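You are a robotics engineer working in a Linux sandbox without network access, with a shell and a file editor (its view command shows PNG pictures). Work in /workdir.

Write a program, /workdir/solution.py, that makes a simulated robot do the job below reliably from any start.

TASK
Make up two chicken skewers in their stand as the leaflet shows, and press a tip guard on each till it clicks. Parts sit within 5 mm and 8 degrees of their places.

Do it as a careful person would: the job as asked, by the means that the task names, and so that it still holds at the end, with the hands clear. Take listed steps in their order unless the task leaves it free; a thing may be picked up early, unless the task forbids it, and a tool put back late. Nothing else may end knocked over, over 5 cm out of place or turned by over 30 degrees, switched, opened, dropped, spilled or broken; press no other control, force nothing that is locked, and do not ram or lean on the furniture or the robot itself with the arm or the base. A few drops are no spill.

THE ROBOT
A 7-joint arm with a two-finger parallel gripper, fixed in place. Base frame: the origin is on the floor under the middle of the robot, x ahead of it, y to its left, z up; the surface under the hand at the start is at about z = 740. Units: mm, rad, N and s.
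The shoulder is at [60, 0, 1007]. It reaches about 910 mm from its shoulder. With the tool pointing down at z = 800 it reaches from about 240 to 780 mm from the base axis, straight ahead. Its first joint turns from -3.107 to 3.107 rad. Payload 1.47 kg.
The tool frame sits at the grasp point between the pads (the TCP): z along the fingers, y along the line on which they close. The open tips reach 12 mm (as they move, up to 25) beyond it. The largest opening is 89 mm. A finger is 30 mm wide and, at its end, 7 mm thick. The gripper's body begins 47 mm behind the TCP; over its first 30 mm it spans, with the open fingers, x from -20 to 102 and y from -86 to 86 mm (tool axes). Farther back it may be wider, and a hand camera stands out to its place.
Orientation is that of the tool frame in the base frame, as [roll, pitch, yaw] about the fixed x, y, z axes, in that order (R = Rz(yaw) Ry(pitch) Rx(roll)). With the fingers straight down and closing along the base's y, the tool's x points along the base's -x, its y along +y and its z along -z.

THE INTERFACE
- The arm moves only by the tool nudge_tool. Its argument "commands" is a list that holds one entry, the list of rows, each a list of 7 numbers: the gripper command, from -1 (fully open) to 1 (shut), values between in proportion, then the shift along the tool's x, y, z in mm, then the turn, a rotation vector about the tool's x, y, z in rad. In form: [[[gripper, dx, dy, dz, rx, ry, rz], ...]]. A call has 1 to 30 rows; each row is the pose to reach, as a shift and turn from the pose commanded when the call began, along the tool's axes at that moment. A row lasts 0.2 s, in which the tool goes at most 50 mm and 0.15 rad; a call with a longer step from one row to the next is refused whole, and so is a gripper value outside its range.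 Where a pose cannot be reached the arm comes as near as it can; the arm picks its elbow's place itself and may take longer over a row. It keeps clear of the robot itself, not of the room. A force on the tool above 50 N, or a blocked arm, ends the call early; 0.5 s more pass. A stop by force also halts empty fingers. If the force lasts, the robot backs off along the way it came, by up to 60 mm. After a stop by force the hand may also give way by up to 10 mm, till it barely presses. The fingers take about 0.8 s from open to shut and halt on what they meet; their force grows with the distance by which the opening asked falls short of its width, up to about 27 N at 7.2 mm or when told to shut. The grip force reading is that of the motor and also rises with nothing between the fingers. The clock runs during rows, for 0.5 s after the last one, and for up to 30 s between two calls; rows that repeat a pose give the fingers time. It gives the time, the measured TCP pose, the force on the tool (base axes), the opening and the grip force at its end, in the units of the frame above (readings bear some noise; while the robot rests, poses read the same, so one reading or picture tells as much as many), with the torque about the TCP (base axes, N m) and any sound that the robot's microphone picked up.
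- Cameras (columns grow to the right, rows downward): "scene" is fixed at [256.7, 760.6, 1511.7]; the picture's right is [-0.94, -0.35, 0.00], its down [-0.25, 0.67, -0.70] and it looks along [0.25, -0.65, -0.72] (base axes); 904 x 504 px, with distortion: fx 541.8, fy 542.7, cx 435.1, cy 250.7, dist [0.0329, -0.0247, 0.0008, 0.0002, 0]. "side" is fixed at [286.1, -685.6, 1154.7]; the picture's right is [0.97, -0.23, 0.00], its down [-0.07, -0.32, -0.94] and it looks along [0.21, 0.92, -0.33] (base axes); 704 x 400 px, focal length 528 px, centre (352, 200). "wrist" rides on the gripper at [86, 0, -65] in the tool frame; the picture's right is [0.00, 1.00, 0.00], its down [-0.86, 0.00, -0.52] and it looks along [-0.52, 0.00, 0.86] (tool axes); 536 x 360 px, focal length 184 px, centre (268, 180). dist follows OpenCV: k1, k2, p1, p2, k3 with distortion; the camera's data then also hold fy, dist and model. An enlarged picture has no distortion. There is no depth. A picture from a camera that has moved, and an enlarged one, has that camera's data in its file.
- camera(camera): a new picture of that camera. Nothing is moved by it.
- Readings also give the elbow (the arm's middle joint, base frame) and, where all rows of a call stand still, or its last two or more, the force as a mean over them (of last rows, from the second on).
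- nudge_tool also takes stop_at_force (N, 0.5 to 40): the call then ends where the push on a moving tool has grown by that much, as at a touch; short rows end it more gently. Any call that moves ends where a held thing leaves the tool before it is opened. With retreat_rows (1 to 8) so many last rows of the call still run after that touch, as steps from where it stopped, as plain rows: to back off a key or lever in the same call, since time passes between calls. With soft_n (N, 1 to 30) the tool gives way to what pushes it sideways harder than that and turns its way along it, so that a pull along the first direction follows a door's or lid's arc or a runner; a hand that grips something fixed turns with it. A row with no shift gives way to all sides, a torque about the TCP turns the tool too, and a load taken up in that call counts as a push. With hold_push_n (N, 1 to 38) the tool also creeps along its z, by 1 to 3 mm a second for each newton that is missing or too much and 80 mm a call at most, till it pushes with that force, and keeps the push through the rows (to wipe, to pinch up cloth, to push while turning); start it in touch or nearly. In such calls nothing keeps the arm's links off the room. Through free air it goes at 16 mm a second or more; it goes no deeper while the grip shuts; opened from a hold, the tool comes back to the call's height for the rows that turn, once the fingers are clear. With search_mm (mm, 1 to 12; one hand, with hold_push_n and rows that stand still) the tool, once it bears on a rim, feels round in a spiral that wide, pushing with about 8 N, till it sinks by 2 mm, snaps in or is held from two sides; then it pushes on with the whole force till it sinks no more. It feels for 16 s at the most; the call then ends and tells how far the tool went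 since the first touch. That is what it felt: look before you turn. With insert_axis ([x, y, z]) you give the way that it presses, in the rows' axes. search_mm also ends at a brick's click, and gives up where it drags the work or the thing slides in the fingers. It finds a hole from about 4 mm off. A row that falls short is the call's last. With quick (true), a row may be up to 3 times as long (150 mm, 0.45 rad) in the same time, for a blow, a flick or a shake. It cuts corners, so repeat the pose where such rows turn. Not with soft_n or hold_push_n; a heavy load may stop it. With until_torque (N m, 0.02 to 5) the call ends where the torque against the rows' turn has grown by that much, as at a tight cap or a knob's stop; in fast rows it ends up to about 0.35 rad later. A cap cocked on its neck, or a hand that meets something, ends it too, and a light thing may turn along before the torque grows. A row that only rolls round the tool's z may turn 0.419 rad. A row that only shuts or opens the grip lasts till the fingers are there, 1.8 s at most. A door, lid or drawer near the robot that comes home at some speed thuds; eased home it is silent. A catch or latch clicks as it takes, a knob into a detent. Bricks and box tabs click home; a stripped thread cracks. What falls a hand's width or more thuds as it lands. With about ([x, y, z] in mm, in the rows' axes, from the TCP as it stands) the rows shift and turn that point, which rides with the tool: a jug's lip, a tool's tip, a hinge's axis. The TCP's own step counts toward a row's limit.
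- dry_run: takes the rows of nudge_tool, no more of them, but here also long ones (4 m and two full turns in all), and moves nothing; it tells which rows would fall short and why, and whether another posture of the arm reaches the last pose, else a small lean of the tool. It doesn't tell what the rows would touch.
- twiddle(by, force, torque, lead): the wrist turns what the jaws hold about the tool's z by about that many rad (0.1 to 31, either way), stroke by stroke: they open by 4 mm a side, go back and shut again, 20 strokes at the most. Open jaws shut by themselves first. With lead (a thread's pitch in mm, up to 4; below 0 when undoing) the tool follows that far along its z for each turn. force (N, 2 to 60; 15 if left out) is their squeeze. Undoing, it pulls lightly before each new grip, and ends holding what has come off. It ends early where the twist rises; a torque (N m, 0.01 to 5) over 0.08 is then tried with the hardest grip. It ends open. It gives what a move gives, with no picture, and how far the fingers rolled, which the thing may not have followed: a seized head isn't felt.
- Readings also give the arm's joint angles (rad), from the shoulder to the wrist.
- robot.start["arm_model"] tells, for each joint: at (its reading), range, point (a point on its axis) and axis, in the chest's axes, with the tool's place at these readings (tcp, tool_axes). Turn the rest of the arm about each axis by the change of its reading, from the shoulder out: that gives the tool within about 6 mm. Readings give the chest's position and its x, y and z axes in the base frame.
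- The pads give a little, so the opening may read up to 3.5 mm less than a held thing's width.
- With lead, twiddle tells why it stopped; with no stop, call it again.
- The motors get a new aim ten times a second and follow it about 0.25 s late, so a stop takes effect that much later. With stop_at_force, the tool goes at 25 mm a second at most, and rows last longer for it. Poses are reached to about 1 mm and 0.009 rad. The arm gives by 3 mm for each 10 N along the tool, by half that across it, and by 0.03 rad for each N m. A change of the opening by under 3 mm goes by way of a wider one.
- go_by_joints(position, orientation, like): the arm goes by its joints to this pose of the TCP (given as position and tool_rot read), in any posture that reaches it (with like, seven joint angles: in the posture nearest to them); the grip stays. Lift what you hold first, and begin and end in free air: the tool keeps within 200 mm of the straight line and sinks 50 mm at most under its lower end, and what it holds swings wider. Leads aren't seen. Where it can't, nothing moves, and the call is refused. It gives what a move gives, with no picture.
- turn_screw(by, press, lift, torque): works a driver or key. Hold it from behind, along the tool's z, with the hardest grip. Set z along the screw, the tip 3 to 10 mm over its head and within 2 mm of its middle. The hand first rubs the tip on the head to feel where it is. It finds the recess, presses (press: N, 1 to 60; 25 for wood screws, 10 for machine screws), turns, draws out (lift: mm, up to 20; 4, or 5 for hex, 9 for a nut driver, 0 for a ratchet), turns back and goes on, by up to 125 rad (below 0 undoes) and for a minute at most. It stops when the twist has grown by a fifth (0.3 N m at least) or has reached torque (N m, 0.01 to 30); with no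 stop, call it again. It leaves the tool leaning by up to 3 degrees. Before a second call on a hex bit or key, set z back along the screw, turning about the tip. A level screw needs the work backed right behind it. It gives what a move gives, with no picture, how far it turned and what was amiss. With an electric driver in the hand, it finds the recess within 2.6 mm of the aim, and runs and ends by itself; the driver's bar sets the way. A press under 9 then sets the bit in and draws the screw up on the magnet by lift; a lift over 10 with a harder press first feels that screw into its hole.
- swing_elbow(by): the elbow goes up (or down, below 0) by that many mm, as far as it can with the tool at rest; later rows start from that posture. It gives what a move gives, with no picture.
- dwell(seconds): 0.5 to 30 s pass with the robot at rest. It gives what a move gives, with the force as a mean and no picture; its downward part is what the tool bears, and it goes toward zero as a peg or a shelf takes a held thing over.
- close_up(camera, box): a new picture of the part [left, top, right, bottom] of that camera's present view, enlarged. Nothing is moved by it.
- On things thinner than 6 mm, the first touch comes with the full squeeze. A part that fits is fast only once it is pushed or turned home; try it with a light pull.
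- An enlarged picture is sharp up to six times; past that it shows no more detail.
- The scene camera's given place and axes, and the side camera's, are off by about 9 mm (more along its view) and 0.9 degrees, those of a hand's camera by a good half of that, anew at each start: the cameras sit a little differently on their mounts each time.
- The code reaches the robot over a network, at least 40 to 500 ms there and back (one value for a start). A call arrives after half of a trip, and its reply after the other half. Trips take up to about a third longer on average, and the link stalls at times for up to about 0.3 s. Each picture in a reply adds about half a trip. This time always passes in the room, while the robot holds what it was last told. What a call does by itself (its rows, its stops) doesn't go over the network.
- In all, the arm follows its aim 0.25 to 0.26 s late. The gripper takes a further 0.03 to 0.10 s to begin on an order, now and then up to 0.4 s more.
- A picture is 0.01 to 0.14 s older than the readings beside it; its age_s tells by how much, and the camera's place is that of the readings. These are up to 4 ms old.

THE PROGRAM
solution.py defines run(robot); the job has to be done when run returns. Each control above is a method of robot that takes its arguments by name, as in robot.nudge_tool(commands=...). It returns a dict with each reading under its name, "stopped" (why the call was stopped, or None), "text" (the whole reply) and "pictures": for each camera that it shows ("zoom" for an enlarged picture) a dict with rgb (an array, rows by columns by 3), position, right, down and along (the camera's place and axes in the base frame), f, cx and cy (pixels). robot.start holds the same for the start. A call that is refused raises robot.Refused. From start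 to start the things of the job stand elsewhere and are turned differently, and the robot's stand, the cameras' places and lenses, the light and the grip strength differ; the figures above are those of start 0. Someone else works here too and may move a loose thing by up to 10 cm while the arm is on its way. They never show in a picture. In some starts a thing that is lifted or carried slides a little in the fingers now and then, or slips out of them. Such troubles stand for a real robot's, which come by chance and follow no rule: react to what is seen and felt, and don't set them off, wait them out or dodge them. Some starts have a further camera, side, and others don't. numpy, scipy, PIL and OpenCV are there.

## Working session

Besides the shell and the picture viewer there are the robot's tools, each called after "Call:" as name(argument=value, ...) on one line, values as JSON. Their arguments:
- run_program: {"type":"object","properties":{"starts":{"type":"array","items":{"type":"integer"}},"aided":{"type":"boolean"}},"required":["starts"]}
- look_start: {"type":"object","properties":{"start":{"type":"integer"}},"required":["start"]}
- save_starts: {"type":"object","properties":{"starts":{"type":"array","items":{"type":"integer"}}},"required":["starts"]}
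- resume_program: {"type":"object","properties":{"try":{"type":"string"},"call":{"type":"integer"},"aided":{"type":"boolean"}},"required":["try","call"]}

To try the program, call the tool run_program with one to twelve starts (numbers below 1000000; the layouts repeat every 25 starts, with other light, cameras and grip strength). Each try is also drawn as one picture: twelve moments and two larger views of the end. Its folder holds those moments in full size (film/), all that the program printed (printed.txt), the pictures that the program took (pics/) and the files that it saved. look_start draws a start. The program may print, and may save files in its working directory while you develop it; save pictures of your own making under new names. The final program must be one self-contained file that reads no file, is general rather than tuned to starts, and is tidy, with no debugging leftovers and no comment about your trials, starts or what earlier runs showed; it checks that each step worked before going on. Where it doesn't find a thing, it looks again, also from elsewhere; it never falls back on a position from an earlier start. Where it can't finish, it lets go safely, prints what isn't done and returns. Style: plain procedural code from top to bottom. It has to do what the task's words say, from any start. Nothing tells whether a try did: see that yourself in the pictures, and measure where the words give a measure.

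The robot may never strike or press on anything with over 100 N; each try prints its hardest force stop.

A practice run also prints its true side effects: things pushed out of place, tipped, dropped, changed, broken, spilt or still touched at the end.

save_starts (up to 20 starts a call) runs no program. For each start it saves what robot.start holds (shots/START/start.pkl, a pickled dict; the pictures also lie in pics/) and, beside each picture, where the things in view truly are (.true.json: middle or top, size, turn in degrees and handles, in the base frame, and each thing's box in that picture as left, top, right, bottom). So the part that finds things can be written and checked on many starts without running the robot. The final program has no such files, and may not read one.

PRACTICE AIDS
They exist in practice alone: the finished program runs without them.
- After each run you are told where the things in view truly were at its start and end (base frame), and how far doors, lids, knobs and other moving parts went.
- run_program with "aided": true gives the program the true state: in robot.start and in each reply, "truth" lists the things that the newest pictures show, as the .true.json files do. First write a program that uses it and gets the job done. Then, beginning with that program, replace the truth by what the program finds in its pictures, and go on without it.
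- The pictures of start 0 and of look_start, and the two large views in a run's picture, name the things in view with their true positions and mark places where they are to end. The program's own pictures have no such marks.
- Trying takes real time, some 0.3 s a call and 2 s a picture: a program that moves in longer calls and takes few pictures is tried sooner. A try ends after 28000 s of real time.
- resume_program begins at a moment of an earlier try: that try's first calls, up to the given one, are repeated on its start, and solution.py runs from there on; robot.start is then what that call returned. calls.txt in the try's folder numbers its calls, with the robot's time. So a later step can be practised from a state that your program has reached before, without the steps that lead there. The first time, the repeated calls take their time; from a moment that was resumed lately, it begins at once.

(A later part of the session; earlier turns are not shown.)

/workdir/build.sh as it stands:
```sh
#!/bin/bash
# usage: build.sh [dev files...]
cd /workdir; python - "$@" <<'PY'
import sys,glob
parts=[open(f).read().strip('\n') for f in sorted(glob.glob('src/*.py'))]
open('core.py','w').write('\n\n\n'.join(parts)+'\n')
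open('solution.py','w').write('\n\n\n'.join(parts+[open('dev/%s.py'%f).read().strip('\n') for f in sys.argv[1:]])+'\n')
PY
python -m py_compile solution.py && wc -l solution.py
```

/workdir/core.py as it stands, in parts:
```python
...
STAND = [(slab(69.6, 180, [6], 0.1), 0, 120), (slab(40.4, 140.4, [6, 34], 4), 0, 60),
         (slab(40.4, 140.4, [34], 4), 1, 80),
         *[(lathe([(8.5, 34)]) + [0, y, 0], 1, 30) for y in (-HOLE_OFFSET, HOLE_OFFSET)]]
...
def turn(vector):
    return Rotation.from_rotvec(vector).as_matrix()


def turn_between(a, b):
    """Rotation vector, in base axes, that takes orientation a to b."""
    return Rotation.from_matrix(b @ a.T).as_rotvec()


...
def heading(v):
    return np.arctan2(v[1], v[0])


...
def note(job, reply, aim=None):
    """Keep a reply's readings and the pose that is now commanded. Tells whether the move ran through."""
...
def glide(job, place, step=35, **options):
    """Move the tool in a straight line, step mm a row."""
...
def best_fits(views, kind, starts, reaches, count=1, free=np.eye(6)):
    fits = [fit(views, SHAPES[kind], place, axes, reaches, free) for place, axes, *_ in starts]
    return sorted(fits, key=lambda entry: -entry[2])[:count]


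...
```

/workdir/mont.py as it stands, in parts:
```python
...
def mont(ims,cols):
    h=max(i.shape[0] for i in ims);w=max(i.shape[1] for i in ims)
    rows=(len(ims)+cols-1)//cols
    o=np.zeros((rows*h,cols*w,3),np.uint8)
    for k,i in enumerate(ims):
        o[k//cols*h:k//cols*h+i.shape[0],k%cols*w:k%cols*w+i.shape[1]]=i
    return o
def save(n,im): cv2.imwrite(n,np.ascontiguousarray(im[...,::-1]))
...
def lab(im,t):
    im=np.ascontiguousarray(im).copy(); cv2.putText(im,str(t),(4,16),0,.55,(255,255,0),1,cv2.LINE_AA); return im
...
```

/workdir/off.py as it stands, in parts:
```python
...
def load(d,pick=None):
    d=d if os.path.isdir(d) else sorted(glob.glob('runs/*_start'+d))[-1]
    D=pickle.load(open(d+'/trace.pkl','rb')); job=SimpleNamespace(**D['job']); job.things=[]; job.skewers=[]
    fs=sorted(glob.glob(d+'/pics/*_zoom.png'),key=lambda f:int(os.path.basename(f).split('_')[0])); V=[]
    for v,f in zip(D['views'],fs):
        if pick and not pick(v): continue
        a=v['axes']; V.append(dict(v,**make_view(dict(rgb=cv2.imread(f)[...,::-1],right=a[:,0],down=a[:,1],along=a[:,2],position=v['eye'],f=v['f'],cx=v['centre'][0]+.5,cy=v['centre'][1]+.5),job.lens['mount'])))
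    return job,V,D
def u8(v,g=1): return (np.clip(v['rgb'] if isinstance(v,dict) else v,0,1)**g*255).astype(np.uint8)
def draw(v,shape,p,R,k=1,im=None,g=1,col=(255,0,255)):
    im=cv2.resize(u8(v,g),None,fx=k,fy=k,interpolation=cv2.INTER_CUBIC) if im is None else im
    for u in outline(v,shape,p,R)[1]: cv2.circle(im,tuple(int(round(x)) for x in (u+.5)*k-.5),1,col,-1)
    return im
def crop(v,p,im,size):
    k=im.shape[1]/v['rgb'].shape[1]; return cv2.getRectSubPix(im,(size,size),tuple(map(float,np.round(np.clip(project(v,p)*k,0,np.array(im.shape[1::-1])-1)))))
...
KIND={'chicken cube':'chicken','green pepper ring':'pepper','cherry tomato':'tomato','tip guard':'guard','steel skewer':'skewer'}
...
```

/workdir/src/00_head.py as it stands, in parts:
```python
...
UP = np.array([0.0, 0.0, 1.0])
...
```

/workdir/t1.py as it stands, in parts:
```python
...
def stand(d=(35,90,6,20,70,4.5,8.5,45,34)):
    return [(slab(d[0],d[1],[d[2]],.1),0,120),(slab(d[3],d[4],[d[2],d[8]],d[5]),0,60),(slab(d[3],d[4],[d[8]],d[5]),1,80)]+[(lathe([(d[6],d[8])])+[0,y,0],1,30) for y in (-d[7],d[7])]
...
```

```bash
cd /workdir && ls runs; ls runs/013_start104; grep -v "look\b" runs/013_start104/trace.txt | tail -40 | cut -c1-260; cat mont.py
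```

```text
003_start0
004_start0
005_start0
006_start0
007_start0
008_start0
009_start1
009_start16
009_start18
009_start23
009_start3
009_start4
010_start23
011_start103
011_start104
011_start105
011_start106
011_start108
011_start109
011_start110
011_start113
011_start114
011_start116
011_start118
011_start121
012_start100
013_start101
013_start103
013_start104
013_start107
013_start114
013_start116
013_start118
013_start123
calls.txt
film
film.png
pics
printed.txt
solution.py
trace.pkl
trace.txt
  #7 t12 measure_stand/travel/swing [418.1, 164.9, 933.9] F [-0.2, 0.1, -0.1] gap 89.1  
  #9 t15 measure_stand/travel/swing [478.4, 193.1, 944.7] F [0.0, 0.1, 0.2] gap 89.1  
  #11 t17 measure_stand/travel/swing [430.1, 248.1, 948.6] F [0.1, 0.8, 0.4] gap 89.1  
  #13 t19 measure_stand/travel/swing [471.3, 139.8, 990.3] F [0.2, 0.2, 0.4] gap 89.1  
  #15 t24 measure_stand/travel/swing [387.7, 182.2, 973.7] F [-0.4, -0.2, -0.5] gap 89.1  
  #17 t26 measure_stand/travel/swing [488.6, 119.4, 948.6] F [-0.3, -1.2, -0.3] gap 89.1  
  #19 t28 measure_stand/travel/swing [442.0, 213.7, 947.3] F [-0.2, 0.4, -0.2] gap 89.1  
survey ch1.06 ch1.03 ch1.03 ch1.02 ch1.02 ch1.02 gu1.02 gu0.62 gu0.58 gu0.51 gu0.51 pe1.06 pe1.05 sk1.03 sk1.01 to1.03 to0.93
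pose skewer [23, 24, 25] [ 440.19 -129.79  770.9 ] tilt90 q0.61 TRUTH skewer d[ 0.8 -0.2  0.1] yaw-90 tilt90
pose skewer [26, 27, 28] [ 440.57 -130.12  770.85] tilt90 q0.55 TRUTH skewer d[0.4 0.1 0.1] yaw-90 tilt90
plan skewer [ 372.57 -130.25  771.24] cost0.2 hold [ 8.16 -0.   20.3 ] tilt65 az -180->150 open 25.9 goal [469.4  235.04 856.92]
  #59 t70 pick_up/set_fingers/glide [496.7, -177.9, 1047.0] F [0.2, 0.2, 0.5] gap 25.8  {'mean force': [-0.12, 0.08, 0.04]}
  #60 t74 come_above/travel/swing [456.8, -129.6, 1046.7] F [-0.2, 0.7, -0.7] gap 25.8  
  #61 t77 pick_up/come_above/glide [456.9, -130.1, 841.3] F [0.8, 0.1, -0.1] gap 25.8  
   view 29 pick_up TRUTH skewer d[0.4 0.1 0.1] yaw-90 tilt90
pregrasp skewer [-0.12  0.11  0.03] [-0.52  0.27  0.  ] q0.52
  #63 t80 mount/pick_up/glide [457.0, -130.5, 785.8] F [0.2, 0.3, 0.0] gap 25.8  
  #64 t82 pick_up/set_fingers/glide [456.8, -130.2, 785.5] F [-0.1, 1.0, 0.6] gap 4.1  {'mean force': [-0.02, 0.49, -0.1]}
   view 30 pick_up TRUTH skewer d[0.5 0.  0.1] yaw-90 tilt90
  #66 t83 pick_up/withdraw/glide [455.9, -129.9, 841.7] F [-1.1, 0.2, 0.9] gap 4.1  
  #67 t85 pick_up/withdraw/glide [456.7, -129.5, 1047.6] F [-0.4, -0.2, -1.2] gap 4.1  
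  #68 t91 come_above/travel/swing [456.7, 242.1, 1143.4] F [-0.4, -0.5, -0.1] gap 4.1  
  #69 t93 deliver/come_above/glide [455.9, 242.5, 924.4] F [-0.1, -0.4, -0.7] gap 4.1  
   view 31 deliver TRUTH skewer d[-0.7 -0.2 -0.1] yaw-123 tilt3
  #71 t94 mount/deliver/glide [456.5, 241.9, 906.5] F [-0.3, 0.0, -0.6] gap 4.1  
  #72 t96 mount/deliver/glide [456.4, 242.3, 899.6] F [-0.5, -0.5, 0.5] gap 4.1 stopped in row 4: the force on the tool changed by as much as was asked; the commanded pos 
   view 32 deliver TRUTH skewer d[-0.2 -0.   0.7] yaw-124 tilt3
cpu 9.138126587
import pickle,cv2,numpy as np,sys
def mont(ims,cols):
    h=max(i.shape[0] for i in ims);w=max(i.shape[1] for i in ims)
    rows=(len(ims)+cols-1)//cols
    o=np.zeros((rows*h,cols*w,3),np.uint8)
    for k,i in enumerate(ims):
        o[k//cols*h:k//cols*h+i.shape[0],k%cols*w:k%cols*w+i.shape[1]]=i
    return o
def save(n,im): cv2.imwrite(n,np.ascontiguousarray(im[...,::-1]))
def start(s): return pickle.load(open(f'/workdir/shots/{s}/start.pkl','rb'))
import glob,os
def last(k=1): return sorted(glob.glob('/workdir/runs/*'))[-k]
def P(n,d=None):
    d=d or last()
    f=glob.glob(d+'/**/'+n+'.pkl',recursive=True)[0]
    return pickle.load(open(f,'rb'))
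def lab(im,t):
    im=np.ascontiguousarray(im).copy(); cv2.putText(im,str(t),(4,16),0,.55,(255,255,0),1,cv2.LINE_AA); return im
import json
def truth(s):
    th={}
    for f in glob.glob(f'/workdir/shots/{s}/pics/*.true.json'):
        for t in json.load(open(f))['things']: th[(t['name'],tuple(t['centre']))]=t
    return list(th.values())
def board_of(T):
    sk=[t for t in T if t['name']=='steel skewer']
    a=np.radians(sk[0]['yaw']+90); B=np.array([[np.cos(a),-np.sin(a),0],[np.sin(a),np.cos(a),0],[0,0,1]])
    m=np.mean([t['centre'] for t in sk],0)+B@[9,350,0]; m[2]=0
    return m,B
def load_run(d):
    log=json.load(open(d+'/log.json')); fs=sorted(glob.glob(d+'/pics/*_zoom.png'),key=lambda f:int(os.path.basename(f).split('_')[0])); out=[]
    for l,f in zip(log,fs):
        c=json.load(open(f[:-3]+'json')); c={k:(np.array(v) if isinstance(v,list) else v) for k,v in c.items()}
        c['rgb']=cv2.imread(f)[...,::-1].copy(); c.update(l); out.append(c)
    return out,json.load(open(d+'/truth.json'))
```

View /workdir/start0/pics/000_scene.png

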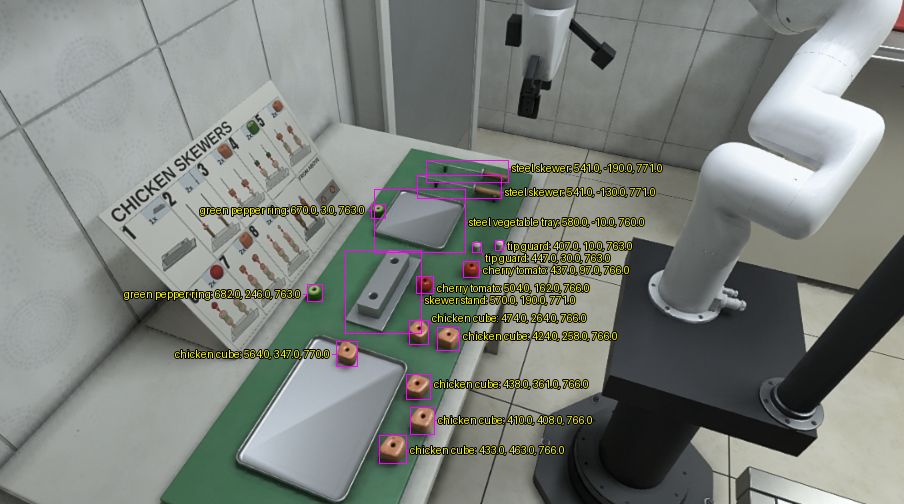

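```bash
cd /workdir && cat > t12.py <<'E'
from off import *
ims=[]
for s in ('103','104','114','116'):
    job,V,D=load('runs/013_start'+s,lambda v:v['stack'][0] in('deliver','pick_up'))
    for v in V[1:4]:
        ims.append(lab(u8(v,0.6),'%s %d %s'%(s,v['n'],v['stack'][0])))
save('v/a.png',mont(ims,3))
E
python t12.py; for s in 103 114; do grep -A12 "come_above/travel/swing" runs/013_start$s/trace.txt | tail -8 | cut -c1-200; done
```

```text
  #68 t96 come_above/travel/swing [219.0, 325.3, 1189.6] F [-0.1, -0.6, -0.1] gap 4.1  
  #69 t99 come_above/travel/swing [256.7, 534.1, 1143.2] F [0.1, 0.8, 0.0] gap 4.1  
  #70 t101 deliver/come_above/glide [259.9, 531.7, 923.8] F [-0.1, 0.1, 0.2] gap 4.1  
   view 31 deliver TRUTH skewer d[-0.4 -0.7 -0.4] yaw-89 tilt0
  #72 t103 mount/deliver/glide [255.6, 535.6, 908.0] F [-0.5, 0.3, -0.2] gap 4.1  
  #73 t104 mount/deliver/glide [255.6, 536.5, 900.2] F [-0.6, -0.1, 1.3] gap 4.1 stopped in row 4: the force on the tool changed by as much as was asked; the commanded pos 
   view 32 deliver TRUTH skewer d[-0.1  0.6  0.2] yaw-89 tilt0
cpu 9.292569964
  #67 t108 pick_up/withdraw/glide [484.2, 298.7, 1045.5] F [0.4, 0.2, -1.1] gap 3.9  
  #68 t112 come_above/travel/swing [237.8, 553.2, 1143.2] F [-0.2, 0.1, -0.4] gap 3.9  
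  #69 t114 deliver/come_above/glide [237.7, 555.7, 921.4] F [0.1, 0.0, -1.1] gap 3.9  
   view 31 deliver TRUTH skewer d[-0.6  0.2 -0.8] yaw1 tilt0
  #71 t116 mount/deliver/glide [237.7, 553.7, 903.1] F [-0.1, -0.3, -0.4] gap 3.9  
  #72 t118 mount/deliver/glide [237.1, 553.5, 895.3] F [-0.5, 0.6, -0.4] gap 3.9 stopped in row 3: the force on the tool changed by as much as was asked; the commanded pos 
   view 32 deliver TRUTH skewer d[-0.  -0.6 -0.7] yaw-1 tilt0
cpu 10.173827956
```

View /workdir/v/a.png

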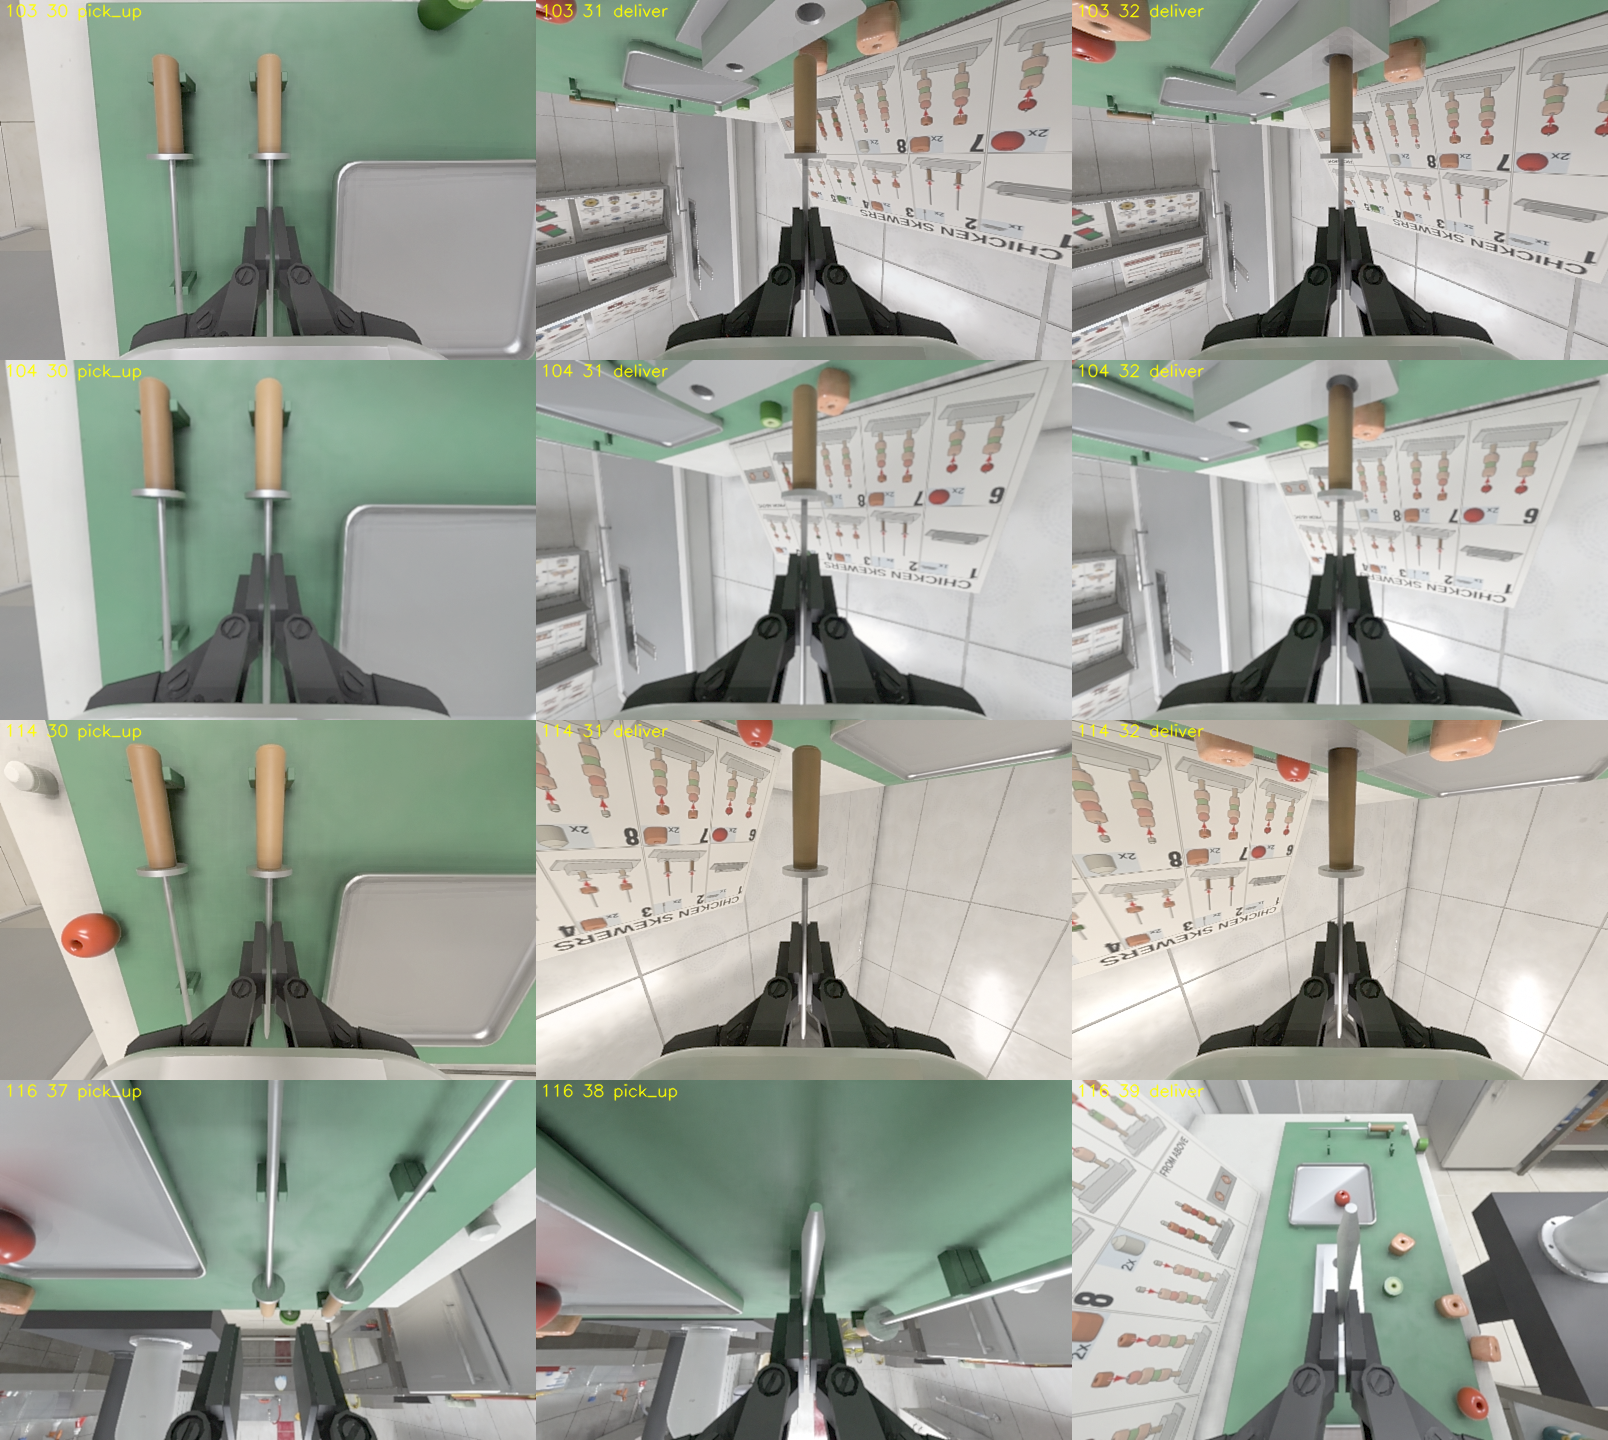

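```bash
cd /workdir && cat > t13.py <<'E'
from off import *
ims=[]
for d in ['runs/012_start100','runs/013_start123']:
    job,V,D=load(d,lambda v:v['stack'][0] in('deliver',))
    for v in V[4::2]:
        ims.append(lab(cv2.resize(u8(v,0.6),None,fx=.6,fy=.6,interpolation=cv2.INTER_AREA),'%s %d'%(d[-3:],v['n'])))
save('v/a.png',mont(ims,5))
E
python t13.py; cat runs/013_start123/calls.txt | sed -n 60,75p | cut -c1-200; ls runs/004_start0 runs/00[5-8]*
```

```text
60 89.4 s go_by_joints
61 91.4 s nudge_tool
62 91.7 s close_up
63 95.0 s nudge_tool
64 96.6 s nudge_tool
65 96.9 s close_up
66 98.9 s nudge_tool
67 100.9 s nudge_tool
68 104.1 s go_by_joints
69 106.2 s nudge_tool
70 106.5 s close_up
71 108.0 s nudge_tool
72 110.7 s nudge_tool
73 111.0 s close_up
74 112.7 s nudge_tool
75 114.5 s nudge_tool
runs/004_start0:
calls.txt
film
film.png
g_front15.pkl
g_front29.pkl
g_front4.pkl
g_front45.pkl
g_front60.pkl
g_front88.pkl
g_side.pkl
g_side29.pkl
g_side4.pkl
g_side88.pkl
leaf0.pkl
leaf1.pkl
leaf2.pkl
leaf3.pkl
leaf4.pkl
leaf5.pkl
leaf6.pkl
leaf7.pkl
leaf8.pkl
leaf9.pkl
leafa.pkl
pics
printed.txt
solution.py
top1.pkl
top11.pkl
top12.pkl
top15.pkl
top2.pkl
top3.pkl
top4.pkl
top5.pkl
top7.pkl
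top9.pkl

runs/005_start0:
both.pkl
calls.txt
film
film.png
pics
printed.txt
sk_above0.pkl
sk_above1.pkl
sk_grip0.pkl
sk_grip1.pkl
sk_over0.pkl
sk_over1.pkl
sk_overs0.pkl
sk_overs1.pkl
solution.py

runs/006_start0:
calls.txt
film
film.png
pics
printed.txt
solution.py

runs/007_start0:
above0.pkl
above1.pkl
above2.pkl
above3.pkl
above4.pkl
above5.pkl
both.pkl
calls.txt
film
film.png
grip0.pkl
grip1.pkl
grip2.pkl
grip3.pkl
grip4.pkl
grip5.pkl
in0.pkl
in1.pkl
in2.pkl
in3.pkl
in4.pkl
in5.pkl
over0.pkl
over1.pkl
over2.pkl
over3.pkl
over4.pkl
over5.pkl
pics
printed.txt
solution.py

runs/008_start0:
calls.txt
film
film.png
pics
printed.txt
solution.py
```

View /workdir/v/a.png

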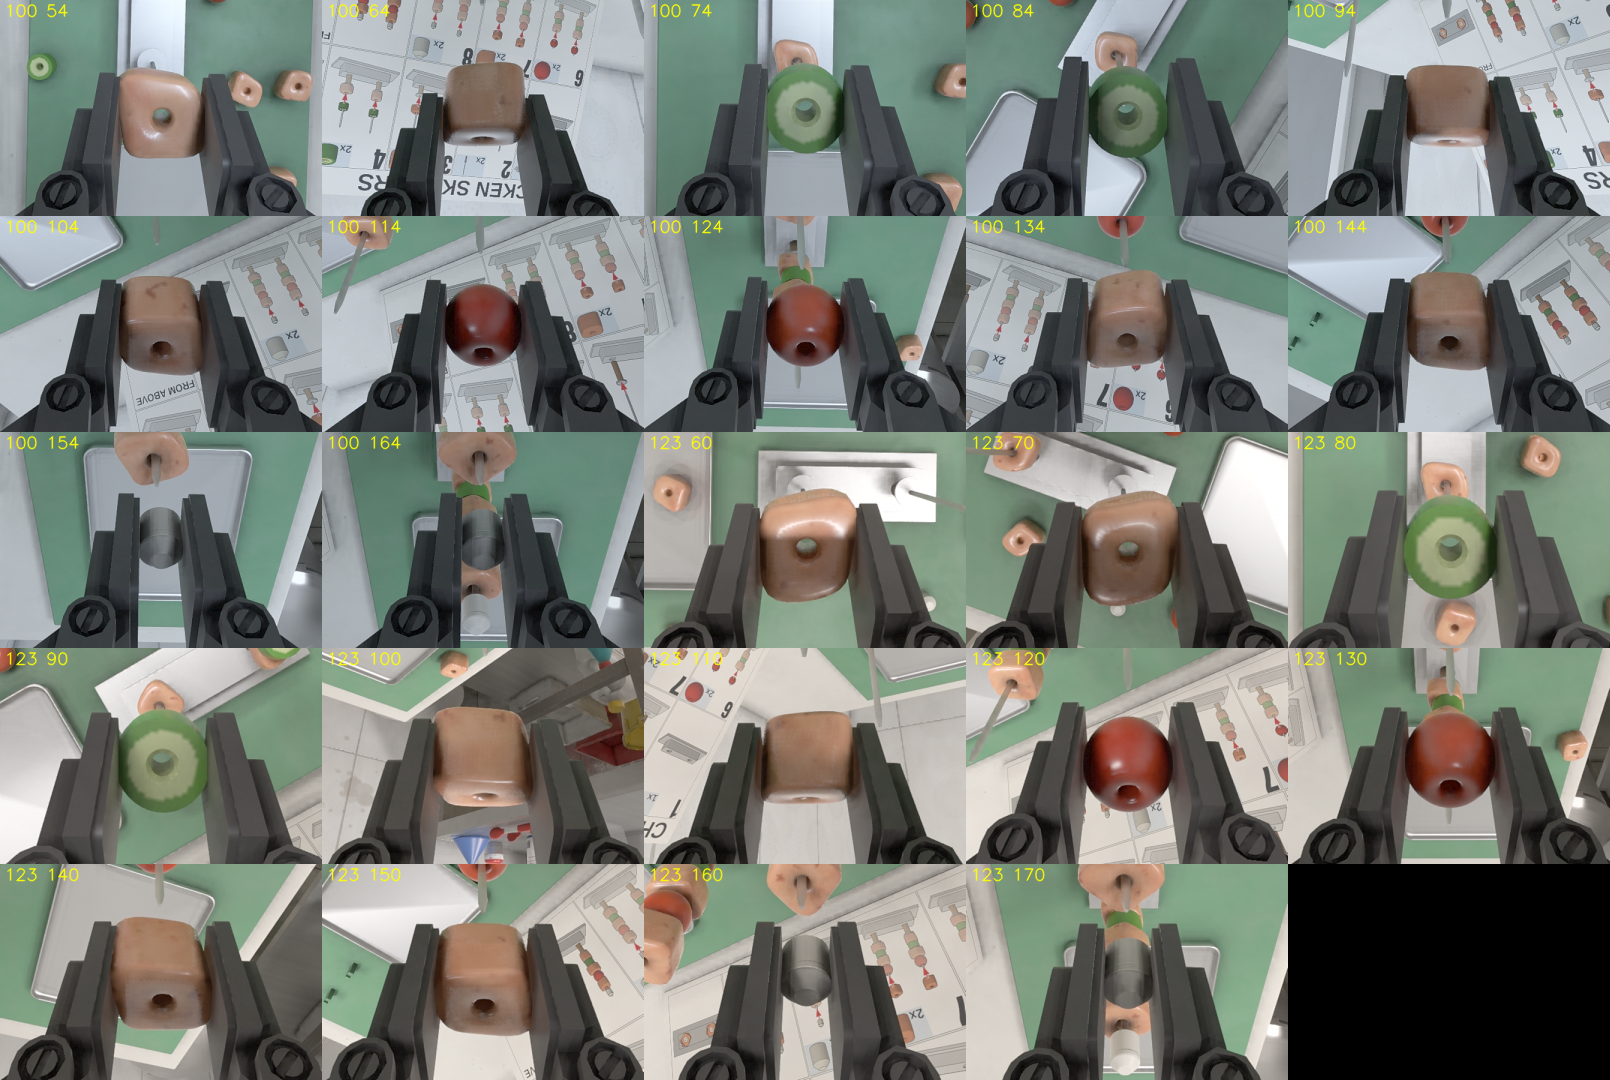

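```bash
cd /workdir && cat > t13.py <<'E'
from off import *
ims=[]
for d in ['runs/012_start100']+sorted(glob.glob('runs/013*')):
    job,V,D=load(d,lambda v:v['stack'][0] in('deliver',))
    for v in V[0::2]:
        T=[t for t in v['truth'] if t['name'] in KIND]
        t=min(T,key=lambda t:np.linalg.norm(t['centre']-v['target'])); kind=KIND[t['name']]
        if np.linalg.norm(t['centre']-v['target'])>10 or v['target'][2]<850: continue
        H=v['R']; R=turn(heading(H[:,1])*UP)
        free=block_diag(H.T*[[.3],[.1],[.3]],H.T*[[.1],[.3],[.1]])
        starts=[(v['target'],R@turn([f,0,0])@turn(q*np.pi/2*UP)) for f in (0,np.pi) for q in range(4)] if kind=='chicken' else [(v['target'],R)]
        p,A,q=best_fits([v],kind,starts,[4,3,2,1.5,1,1],1,free)[0]
        print(d[-3:],v['n'],'%8s'%kind,'q%.2f'%q,'fit',(p-v['target'])@H,'true',(t['centre']-v['target'])@H,'tilt %.1f'%np.degrees(np.arccos(abs(A[2,2]))),t['tilt'],'htilt %.0f'%-np.degrees(np.arctan2(H[2,0],-H[2,2])))
E
python t13.py
```

```text
100 31   skewer q0.42 fit [ 1.25  0.72 -0.01] true [0.61 0.1  0.85] tilt 1.2 0 htilt 78
100 44   skewer q0.48 fit [ 0.44 -0.35 -0.47] true [ 0.3  -0.11 -0.54] tilt 0.5 0 htilt 78
100 54  chicken q0.62 fit [-0.24 -0.18  0.54] true [-1.    0.28 -0.49] tilt 0.8 0 htilt -30
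100 64  chicken q0.49 fit [ 1.37 -0.37  1.63] true [ 1.27 -0.35  0.23] tilt 0.6 1 htilt 32
100 74   pepper q0.67 fit [ 1.61 -0.26  1.53] true [0.16 0.06 0.69] tilt 0.8 0 htilt -30
100 84   pepper q0.62 fit [-0.67 -0.55 -0.17] true [-0.5  -0.53  0.08] tilt 0.2 0 htilt -30
100 94  chicken q0.44 fit [ 0.1  -0.01  0.16] true [ 0.69 -0.34 -0.42] tilt 2.1 0 htilt 32
100 104  chicken q0.44 fit [-0.02 -0.21 -0.51] true [-0.79 -0.1  -0.7 ] tilt 1.5 0 htilt -0
100 114   tomato q0.37 fit [ 0.37 -0.23 -0.83] true [-0.32  0.01  0.67] tilt 2.6 0 htilt 10
100 124   tomato q0.46 fit [ 1.47  0.05 -0.2 ] true [ 0.2  0.4 -0.1] tilt 3.4 0 htilt 0
100 134  chicken q0.29 fit [ 1.61 -0.25  2.05] true [-1.33 -0.15  3.9 ] tilt 1.4 0 htilt 0
100 144  chicken q0.44 fit [ 0.7  -0.36  0.99] true [ 0.39 -0.65  1.2 ] tilt 1.3 0 htilt 0
100 154    guard q0.49 fit [ 0.44 -0.17  1.18] true [-0.34  0.41 -0.4 ] tilt 1.1 0 htilt -0
100 164    guard q0.47 fit [-0.11 -0.29  0.53] true [-1.02 -0.16 -0.5 ] tilt 1.8 0 htilt -0
101 31   skewer q0.48 fit [ 1.34 -1.26  0.58] true [ 1.46 -0.9   0.31] tilt 1.1 0 htilt 78
101 44   skewer q0.50 fit [ 0.29 -0.84  1.44] true [0.8  0.08 0.19] tilt 0.7 1 htilt 65
101 58  chicken q0.42 fit [ 0.99 -0.57  0.71] true [0.22 0.19 1.64] tilt 2.3 1 htilt 38
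101 72  chicken q0.62 fit [-0.1  -0.25  0.7 ] true [0.07 0.07 0.36] tilt 2.8 0 htilt -30
101 82   pepper q0.63 fit [-0.68 -0.19 -1.29] true [-0.63  0.07 -2.66] tilt 1.4 0 htilt -30
101 92   pepper q0.69 fit [-1.13 -0.7  -0.14] true [-1.12 -0.3  -0.48] tilt 0.9 0 htilt -30
101 102  chicken q0.57 fit [-0.29 -0.25 -0.37] true [-0.73 -0.37 -0.27] tilt 2.7 0 htilt 0
101 112  chicken q0.44 fit [-0.49 -0.7   0.18] true [ 0.06 -0.09 -0.6 ] tilt 3.4 0 htilt 78
101 122   tomato q0.44 fit [ 0.21 -0.6  -1.48] true [ 0.15 -0.56 -0.39] tilt 0.9 1 htilt 10
101 132   tomato q0.62 fit [-0.04 -0.58 -1.19] true [-1.08  0.31  0.13] tilt 1.4 0 htilt -0
101 142  chicken q0.57 fit [0.43 0.33 0.69] true [-1.38  0.15  1.1 ] tilt 2.4 0 htilt 18
103 31   skewer q0.44 fit [0.78 0.16 0.44] true [ 0.54 -0.67 -0.23] tilt 0.2 0 htilt 65
104 31   skewer q0.44 fit [ 0.01 -0.87  1.15] true [ 0.34 -0.56 -0.38] tilt 2.8 3 htilt 65
107 31   skewer q0.05 fit [-0.06  0.12  0.25] true [ 0.12 -0.31  1.09] tilt 2.3 78 htilt -0
107 44   skewer q0.54 fit [-0.26 -0.62 -0.5 ] true [-0.68 -0.32  1.07] tilt 0.2 0 htilt 65
107 62  chicken q0.44 fit [0.15 0.16 0.22] true [ 1.47 -0.74  0.25] tilt 0.6 0 htilt 38
107 80  chicken q0.58 fit [0.96 0.5  0.62] true [ 0.29 -0.42  1.88] tilt 2.8 0 htilt -30
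107 90   pepper q0.67 fit [-0.45  0.08 -0.16] true [-0.88 -0.3   0.44] tilt 0.5 0 htilt -30
107 100   pepper q0.62 fit [-2.25 -0.81 -1.09] true [-1.91 -0.18  0.5 ] tilt 0.7 2 htilt -30
107 110  chicken q0.53 fit [ 0.37  0.02 -0.33] true [-1.01  0.15  0.66] tilt 2.9 0 htilt 10
107 124  chicken q0.41 fit [ 0.72 -0.35  0.72] true [ 1.23 -0.14  0.05] tilt 1.6 0 htilt 32
107 140   tomato q0.45 fit [ 1.29 -0.65 -0.97] true [ 1.13 -0.12  1.48] tilt 2.0 4 htilt 0
107 150   tomato q0.54 fit [ 0.69 -0.87 -1.73] true [0.09 0.01 0.68] tilt 1.9 0 htilt 0
107 160  chicken q0.50 fit [ 0.06 -0.64  0.5 ] true [0.76 0.04 1.01] tilt 1.0 0 htilt -0
107 170  chicken q0.52 fit [-0.57 -0.64 -0.92] true [-1.02 -0.41  1.09] tilt 2.7 1 htilt 0
107 180    guard q0.45 fit [ 0.21 -0.69 -0.25] true [0.12 0.16 1.4 ] tilt 0.2 0 htilt 18
107 190    guard q0.53 fit [ 0.09 -0.56  0.2 ] true [1.02 0.57 0.59] tilt 1.0 0 htilt 0
114 31   skewer q0.46 fit [ 1.42 -0.87  1.16] true [0.73 0.64 0.37] tilt 0.6 0 htilt 78
116 39   skewer q0.09 fit [ 0.08  0.35 -0.47] true [ 0.03  0.   -0.53] tilt 0.6 0 htilt -57
116 52   skewer q0.39 fit [-0.34  1.05  0.5 ] true [0.1  0.29 0.25] tilt 0.7 0 htilt 78
116 66  chicken q0.39 fit [ 0.07 -0.01 -0.13] true [0.49 0.26 0.16] tilt 1.4 0 htilt 38
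116 76  chicken q0.64 fit [ 0.19 -0.53  1.02] true [-0.24  0.45  0.88] tilt 2.8 0 htilt -30
116 86   pepper q0.60 fit [-0.12  0.61  0.5 ] true [ 1.21 -0.44  0.51] tilt 0.4 0 htilt -30
116 96   pepper q0.55 fit [0.82 0.57 0.95] true [ 0.86 -0.28  0.01] tilt 1.6 1 htilt 78
116 106  chicken q0.60 fit [0.7  0.54 1.  ] true [ 0.45 -0.35  0.97] tilt 0.5 0 htilt -30
116 116  chicken q0.47 fit [0.34 0.01 0.9 ] true [1.06 0.06 1.45] tilt 2.2 2 htilt 25
116 126   tomato q0.54 fit [ 1.17  0.5  -0.51] true [ 0.63 -0.09  1.43] tilt 2.2 1 htilt 0
116 148   tomato q0.50 fit [ 0.84 -0.44 -1.5 ] true [-1.29 -0.35  0.33] tilt 1.8 0 htilt 0
116 158  chicken q0.45 fit [ 0.23 -0.25  0.64] true [-0.17 -0.79  0.33] tilt 3.6 0 htilt -0
116 168  chicken q0.47 fit [-0.22 -0.26  1.09] true [ 0.55 -0.24  0.83] tilt 2.7 0 htilt -0
116 178    guard q0.46 fit [-0.42  0.13 -0.95] true [-0.63 -0.11  0.03] tilt 0.6 0 htilt -0
116 188    guard q0.49 fit [-0.67 -0.24  0.44] true [-0.74  0.36 -0.08] tilt 0.6 0 htilt -0
118 31   skewer q0.41 fit [ 0.75 -0.09  0.61] true [ 0.32  0.23 -0.45] tilt 0.6 1 htilt 78
118 44   skewer q0.43 fit [0.13 0.1  1.54] true [ 0.33 -0.13 -0.32] tilt 0.6 0 htilt 65
118 58  chicken q0.40 fit [0.47 0.56 0.07] true [ 0.64  0.35 -0.25] tilt 1.3 0 htilt 38
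118 72  chicken q0.64 fit [0.64 0.36 1.03] true [-0.5   0.58  0.07] tilt 2.4 0 htilt -30
118 82   pepper q0.42 fit [-0.24  0.14  0.64] true [-0.74 -0.27 -0.36] tilt 5.1 5 htilt 32
118 92   pepper q0.68 fit [0.91 0.6  0.86] true [ 1.28  0.18 -0.29] tilt 0.4 0 htilt -30
118 106  chicken q0.57 fit [-1.01 -0.65  0.17] true [-0.36  0.4   0.11] tilt 1.0 0 htilt -30
118 120  chicken q0.48 fit [-0.25  0.08  0.11] true [ 0.2  -0.55  0.23] tilt 4.3 0 htilt 32
118 130   tomato q0.53 fit [ 2.19  0.37 -0.32] true [ 1.28 -0.13  0.19] tilt 2.0 1 htilt 0
118 140   tomato q0.60 fit [ 1.08  0.39 -0.8 ] true [-0.78  0.35 -0.  ] tilt 1.4 1 htilt -0
118 154  chicken q0.66 fit [0.12 0.23 0.5 ] true [-0.72  0.2  -0.59] tilt 0.1 0 htilt -45
118 184  chicken q0.52 fit [1.2  0.02 1.29] true [ 0.93  0.6  -0.01] tilt 1.2 0 htilt -0
118 194    guard q0.47 fit [0.08 0.59 0.67] true [-0.06 -0.53  0.28] tilt 0.3 1 htilt 0
118 204    guard q0.49 fit [0.15 0.46 0.35] true [-0.25  0.01  0.2 ] tilt 0.7 0 htilt -0
123 31   skewer q0.46 fit [1.53 0.32 0.92] true [ 1.58 -0.41 -0.11] tilt 1.0 0 htilt 78
123 44   skewer q0.41 fit [ 1.3  -1.03  0.91] true [ 0.85 -0.38 -0.36] tilt 0.9 1 htilt 78
123 60  chicken q0.68 fit [ 2.22 -0.26  0.61] true [ 1.47  0.26 -0.37] tilt 2.1 0 htilt -30
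123 70  chicken q0.59 fit [ 1.26  0.13 -0.09] true [ 0.12 -0.07 -0.92] tilt 2.2 0 htilt -30
123 80   pepper q0.72 fit [-0.12 -1.01  0.65] true [ 0.7  -0.4   0.01] tilt 0.5 0 htilt -30
123 90   pepper q0.61 fit [0.09 0.66 0.23] true [ 1.09 -0.24 -0.23] tilt 0.9 0 htilt -30
123 100  chicken q0.48 fit [ 0.9  -0.3   0.24] true [ 0.36  0.02 -0.13] tilt 1.5 0 htilt 25
123 110  chicken q0.46 fit [-0.1  -0.53 -0.45] true [-0.13  0.07 -0.45] tilt 4.0 0 htilt 32
123 120   tomato q0.64 fit [-0.21  0.3  -1.4 ] true [-1.01  0.32 -0.67] tilt 1.7 0 htilt 0
123 130   tomato q0.34 fit [ 0.73 -0.91 -0.12] true [ 1.32 -0.52 -0.28] tilt 1.3 0 htilt -0
123 140  chicken q0.49 fit [ 0.31 -0.66  0.85] true [ 1.19  0.42 -0.08] tilt 0.7 0 htilt 0
123 150  chicken q0.54 fit [-1.17  0.16 -0.08] true [-1.25  0.19 -0.78] tilt 0.8 0 htilt -0
123 160    guard q0.53 fit [-0.27  0.25  1.18] true [ 1.04 -0.59  0.62] tilt 1.4 0 htilt 0
123 170    guard q0.48 fit [ 0.08 -0.84  0.45] true [ 0.58  0.29 -0.88] tilt 0.9 0 htilt 0
```

```bash
cd /workdir && cat > dev/ins.py <<'E'
def run(robot):
    np.set_printoptions(precision=2,suppress=True)
    job = SimpleNamespace(robot=robot, opening=0)
    note(job, robot.start)
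    p0=job.place.copy(); R0=job.axes
    for k in range(1,12):
        glide(job, p0-(3+k*1.0 if k<10 else 12+(k-9)*9)*UP, 3, stop_at_force=12)
        r=job.reading
        print(k, job.place-p0, 'end',job.place-p0+np.cross(turn_between(R0,job.axes),-110*UP),r['wrist_force'], r['torque'], (r['stopped'] or '')[:30])
        if r['stopped']: break
E
./build.sh ins
```

```text
968 solution.py
```

Call:
resume_program(try="013_start103", call=72)

```text
start 103: the program ran to its end; ended at 116 s after 11 calls; force stops 0; side effects: skewer is still touched; picture: runs/014_start103/film.png
truly, at the start (base frame, mm): steel skewer middle [510.0, 255.0, 771.0], turned -45.0 degrees; chicken cube middle [258.0, 412.0, 766.0], turned 98.0 degrees; green pepper ring middle [335.0, 239.0, 763.0], turned -16.0 degrees; chicken cube middle [365.0, 543.0, 766.0], turned 87.0 degrees; cherry tomato middle [285.0, 368.0, 766.0], turned -133.0 degrees; chicken cube middle [53.0, 476.0, 755.0], turned -142.0 degrees; steel skewer middle [552.0, 213.0, 771.0], turned -45.0 degrees; chicken cube middle [214.0, 479.0, 766.0], turned -177.0 degrees; green pepper ring middle [552.0, 416.0, 763.0], turned 71.0 degrees; chicken cube middle [163.0, 619.0, 770.0], turned 84.0 degrees; cherry tomato middle [274.0, 311.0, 766.0], turned 72.0 degrees; chicken cube middle [322.0, 593.0, 766.0], turned 116.0 degrees; tip guard middle [146.0, 405.0, 749.0], turned 21.0 degrees; tip guard middle [593.0, 349.0, 763.0], turned -144.0 degrees; steel vegetable tray middle [453.0, 368.0, 760.0], turned -45.0 degrees
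truly, at the end (base frame, mm): steel skewer middle [267.0, 536.0, 884.0], turned -88.0 degrees; chicken cube middle [258.0, 412.0, 766.0], turned 98.0 degrees; green pepper ring middle [335.0, 239.0, 763.0], turned -16.0 degrees; chicken cube middle [365.0, 543.0, 766.0], turned 87.0 degrees; cherry tomato middle [285.0, 368.0, 766.0], turned -133.0 degrees; chicken cube middle [53.0, 476.0, 755.0], turned -142.0 degrees; steel skewer middle [552.0, 213.0, 771.0], turned -45.0 degrees; chicken cube middle [214.0, 479.0, 766.0], turned -177.0 degrees; green pepper ring middle [552.0, 416.0, 763.0], turned 71.0 degrees; chicken cube middle [163.0, 619.0, 770.0], turned 84.0 degrees; cherry tomato middle [274.0, 311.0, 766.0], turned 72.0 degrees; chicken cube middle [322.0, 593.0, 766.0], turned 116.0 degrees; tip guard middle [146.0, 405.0, 749.0], turned 21.0 degrees; tip guard middle [593.0, 349.0, 763.0], turned -144.0 degrees; skewer stand middle [304.0, 502.0, 771.0], turned -45.0 degrees; long green board middle [290.0, 488.0, 756.0], turned -45.0 degrees
1 [ 0.1  1.1 -3.4] end [ 0.1   1.19 -3.4 ] [0.6, 1.0, 0.1] [0.01, -0.01, 0.0] 
2 [ 0.2  1.  -4.7] end [-0.02  1.   -4.7 ] [-0.2, 0.4, -0.7] [0.0, -0.02, 0.0] 
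3 [ 0.  -0.3 -5.6] end [ 0.  -0.3 -5.6] [0.1, 0.0, -0.7] [0.02, -0.05, 0.01] 
4 [ 0.2  0.2 -6.1] end [-0.02  0.2  -6.1 ] [0.6, 1.2, -0.9] [-0.03, 0.0, -0.05] 
5 [-0.5  0.6 -6.9] end [-0.28  0.6  -6.9 ] [0.6, -0.1, 1.2] [-0.01, -0.04, -0.01] 
6 [-0.2  0.4 -6.9] end [-0.42  0.73 -6.9 ] [-0.4, -0.7, 3.9] [-0.03, 0.03, 0.01] 
7 [-0.1  0.7 -6.9] end [-0.32  0.7  -6.9 ] [-0.4, -0.8, 3.8] [-0.1, 0.05, -0.05] 
8 [-0.4  0.9 -7. ] end [-0.18  0.81 -7.  ] [-1.2, -1.0, 5.8] [-0.12, -0.01, -0.02] 
9 [-0.4  1.  -7. ] end [-0.18  1.23 -7.  ] [-2.3, -1.5, 13.7] [-0.26, 0.04, -0.06] 
10 [  4.8   1.  -13.2] end [  7.01   1.74 -13.2 ] [0.9, -5.1, 25.8] [-0.36, -0.31, -0.01] 
11 [ -0.5   0.4 -29.7] end [  1.85   2.16 -29.7 ] [2.0, -2.3, 23.7] [-0.14, -0.41, -0.03]
```

```bash
cd /workdir && cat > t14.py <<'E'
from off import *
ims=[]
for d in ['runs/012_start100']+sorted(glob.glob('runs/013*')):
    job,V,D=load(d,lambda v:v['stack'][0] in('deliver',))
    S=[t for v in D['views'] for t in v['truth'] if t['name']=='skewer stand']
    print(d,job.stand[0],'%.1f'%np.degrees(heading(job.stand[1][:,0])),S[0]['centre'],S[0]['yaw'],S[-1]['centre'],'hole',job.stand[0]+job.stand[1]@[0,45,34],V[1]['target'])
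    if d[-3:] in('103','104','114'):
        v=V[1]; im=draw(v,STAND,*job.stand,k=5,g=.6); h=job.stand[0]+job.stand[1]@[0,45,34]
        ims.append(crop(v,h,im,500))
save('v/a.png',mont(ims,3))
E
python t14.py
```

```text
runs/012_start100 [570.25 189.16 753.8 ] -0.1 [570.0, 190.0, 771.0] -90.0 [570.0, 190.0, 771.0] hole [570.33 234.16 787.8 ] [569.95 234.16 857.36]
runs/013_start101 [269.54 537.39 753.73] 45.0 [269.0, 537.0, 771.0] -45.0 [269.0, 537.0, 771.0] hole [237.74 569.22 787.73] [237.83 569.39 857.67]
runs/013_start103 [303.6  502.15 754.03] 45.0 [304.0, 502.0, 771.0] -45.0 [304.0, 502.0, 771.0] hole [271.79 533.98 788.03] [269.13 536.43 883.79]
runs/013_start104 [469.43 190.04 753.92] 0.0 [470.0, 190.0, 771.0] -90.0 [470.0, 190.0, 771.0] hole [469.4  235.04 787.92] [469.16 235.   883.33]
runs/013_start107 [269.4  536.69 754.78] 45.0 [269.0, 537.0, 771.0] -45.0 [269.0, 537.0, 771.0] hole [237.6  568.53 788.78] [230.21 544.51 853.21]
runs/013_start114 [269.47 537.87 753.8 ] 45.0 [269.0, 537.0, 771.0] -45.0 [269.0, 537.0, 771.0] hole [237.63 569.67 787.8 ] [237.01 570.57 882.65]
runs/013_start116 [469.29  90.35 754.33] 0.0 [470.0, 90.0, 771.0] -90.0 [470.0, 90.0, 771.0] hole [469.26 135.35 788.33] [468.66 135.24 858.22]
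runs/013_start118 [ 644.45 -232.97  754.  ] -45.1 [643.0, -233.0, 771.0] -135.0 [643.0, -233.0, 771.0] hole [ 676.34 -201.23  788.  ] [ 676.38 -201.73  856.92]
runs/013_start123 [420.93 240.46 753.52] 0.1 [420.0, 240.0, 771.0] -90.0 [420.0, 240.0, 771.0] hole [420.89 285.46 787.52] [420.95 285.38 857.92]
```

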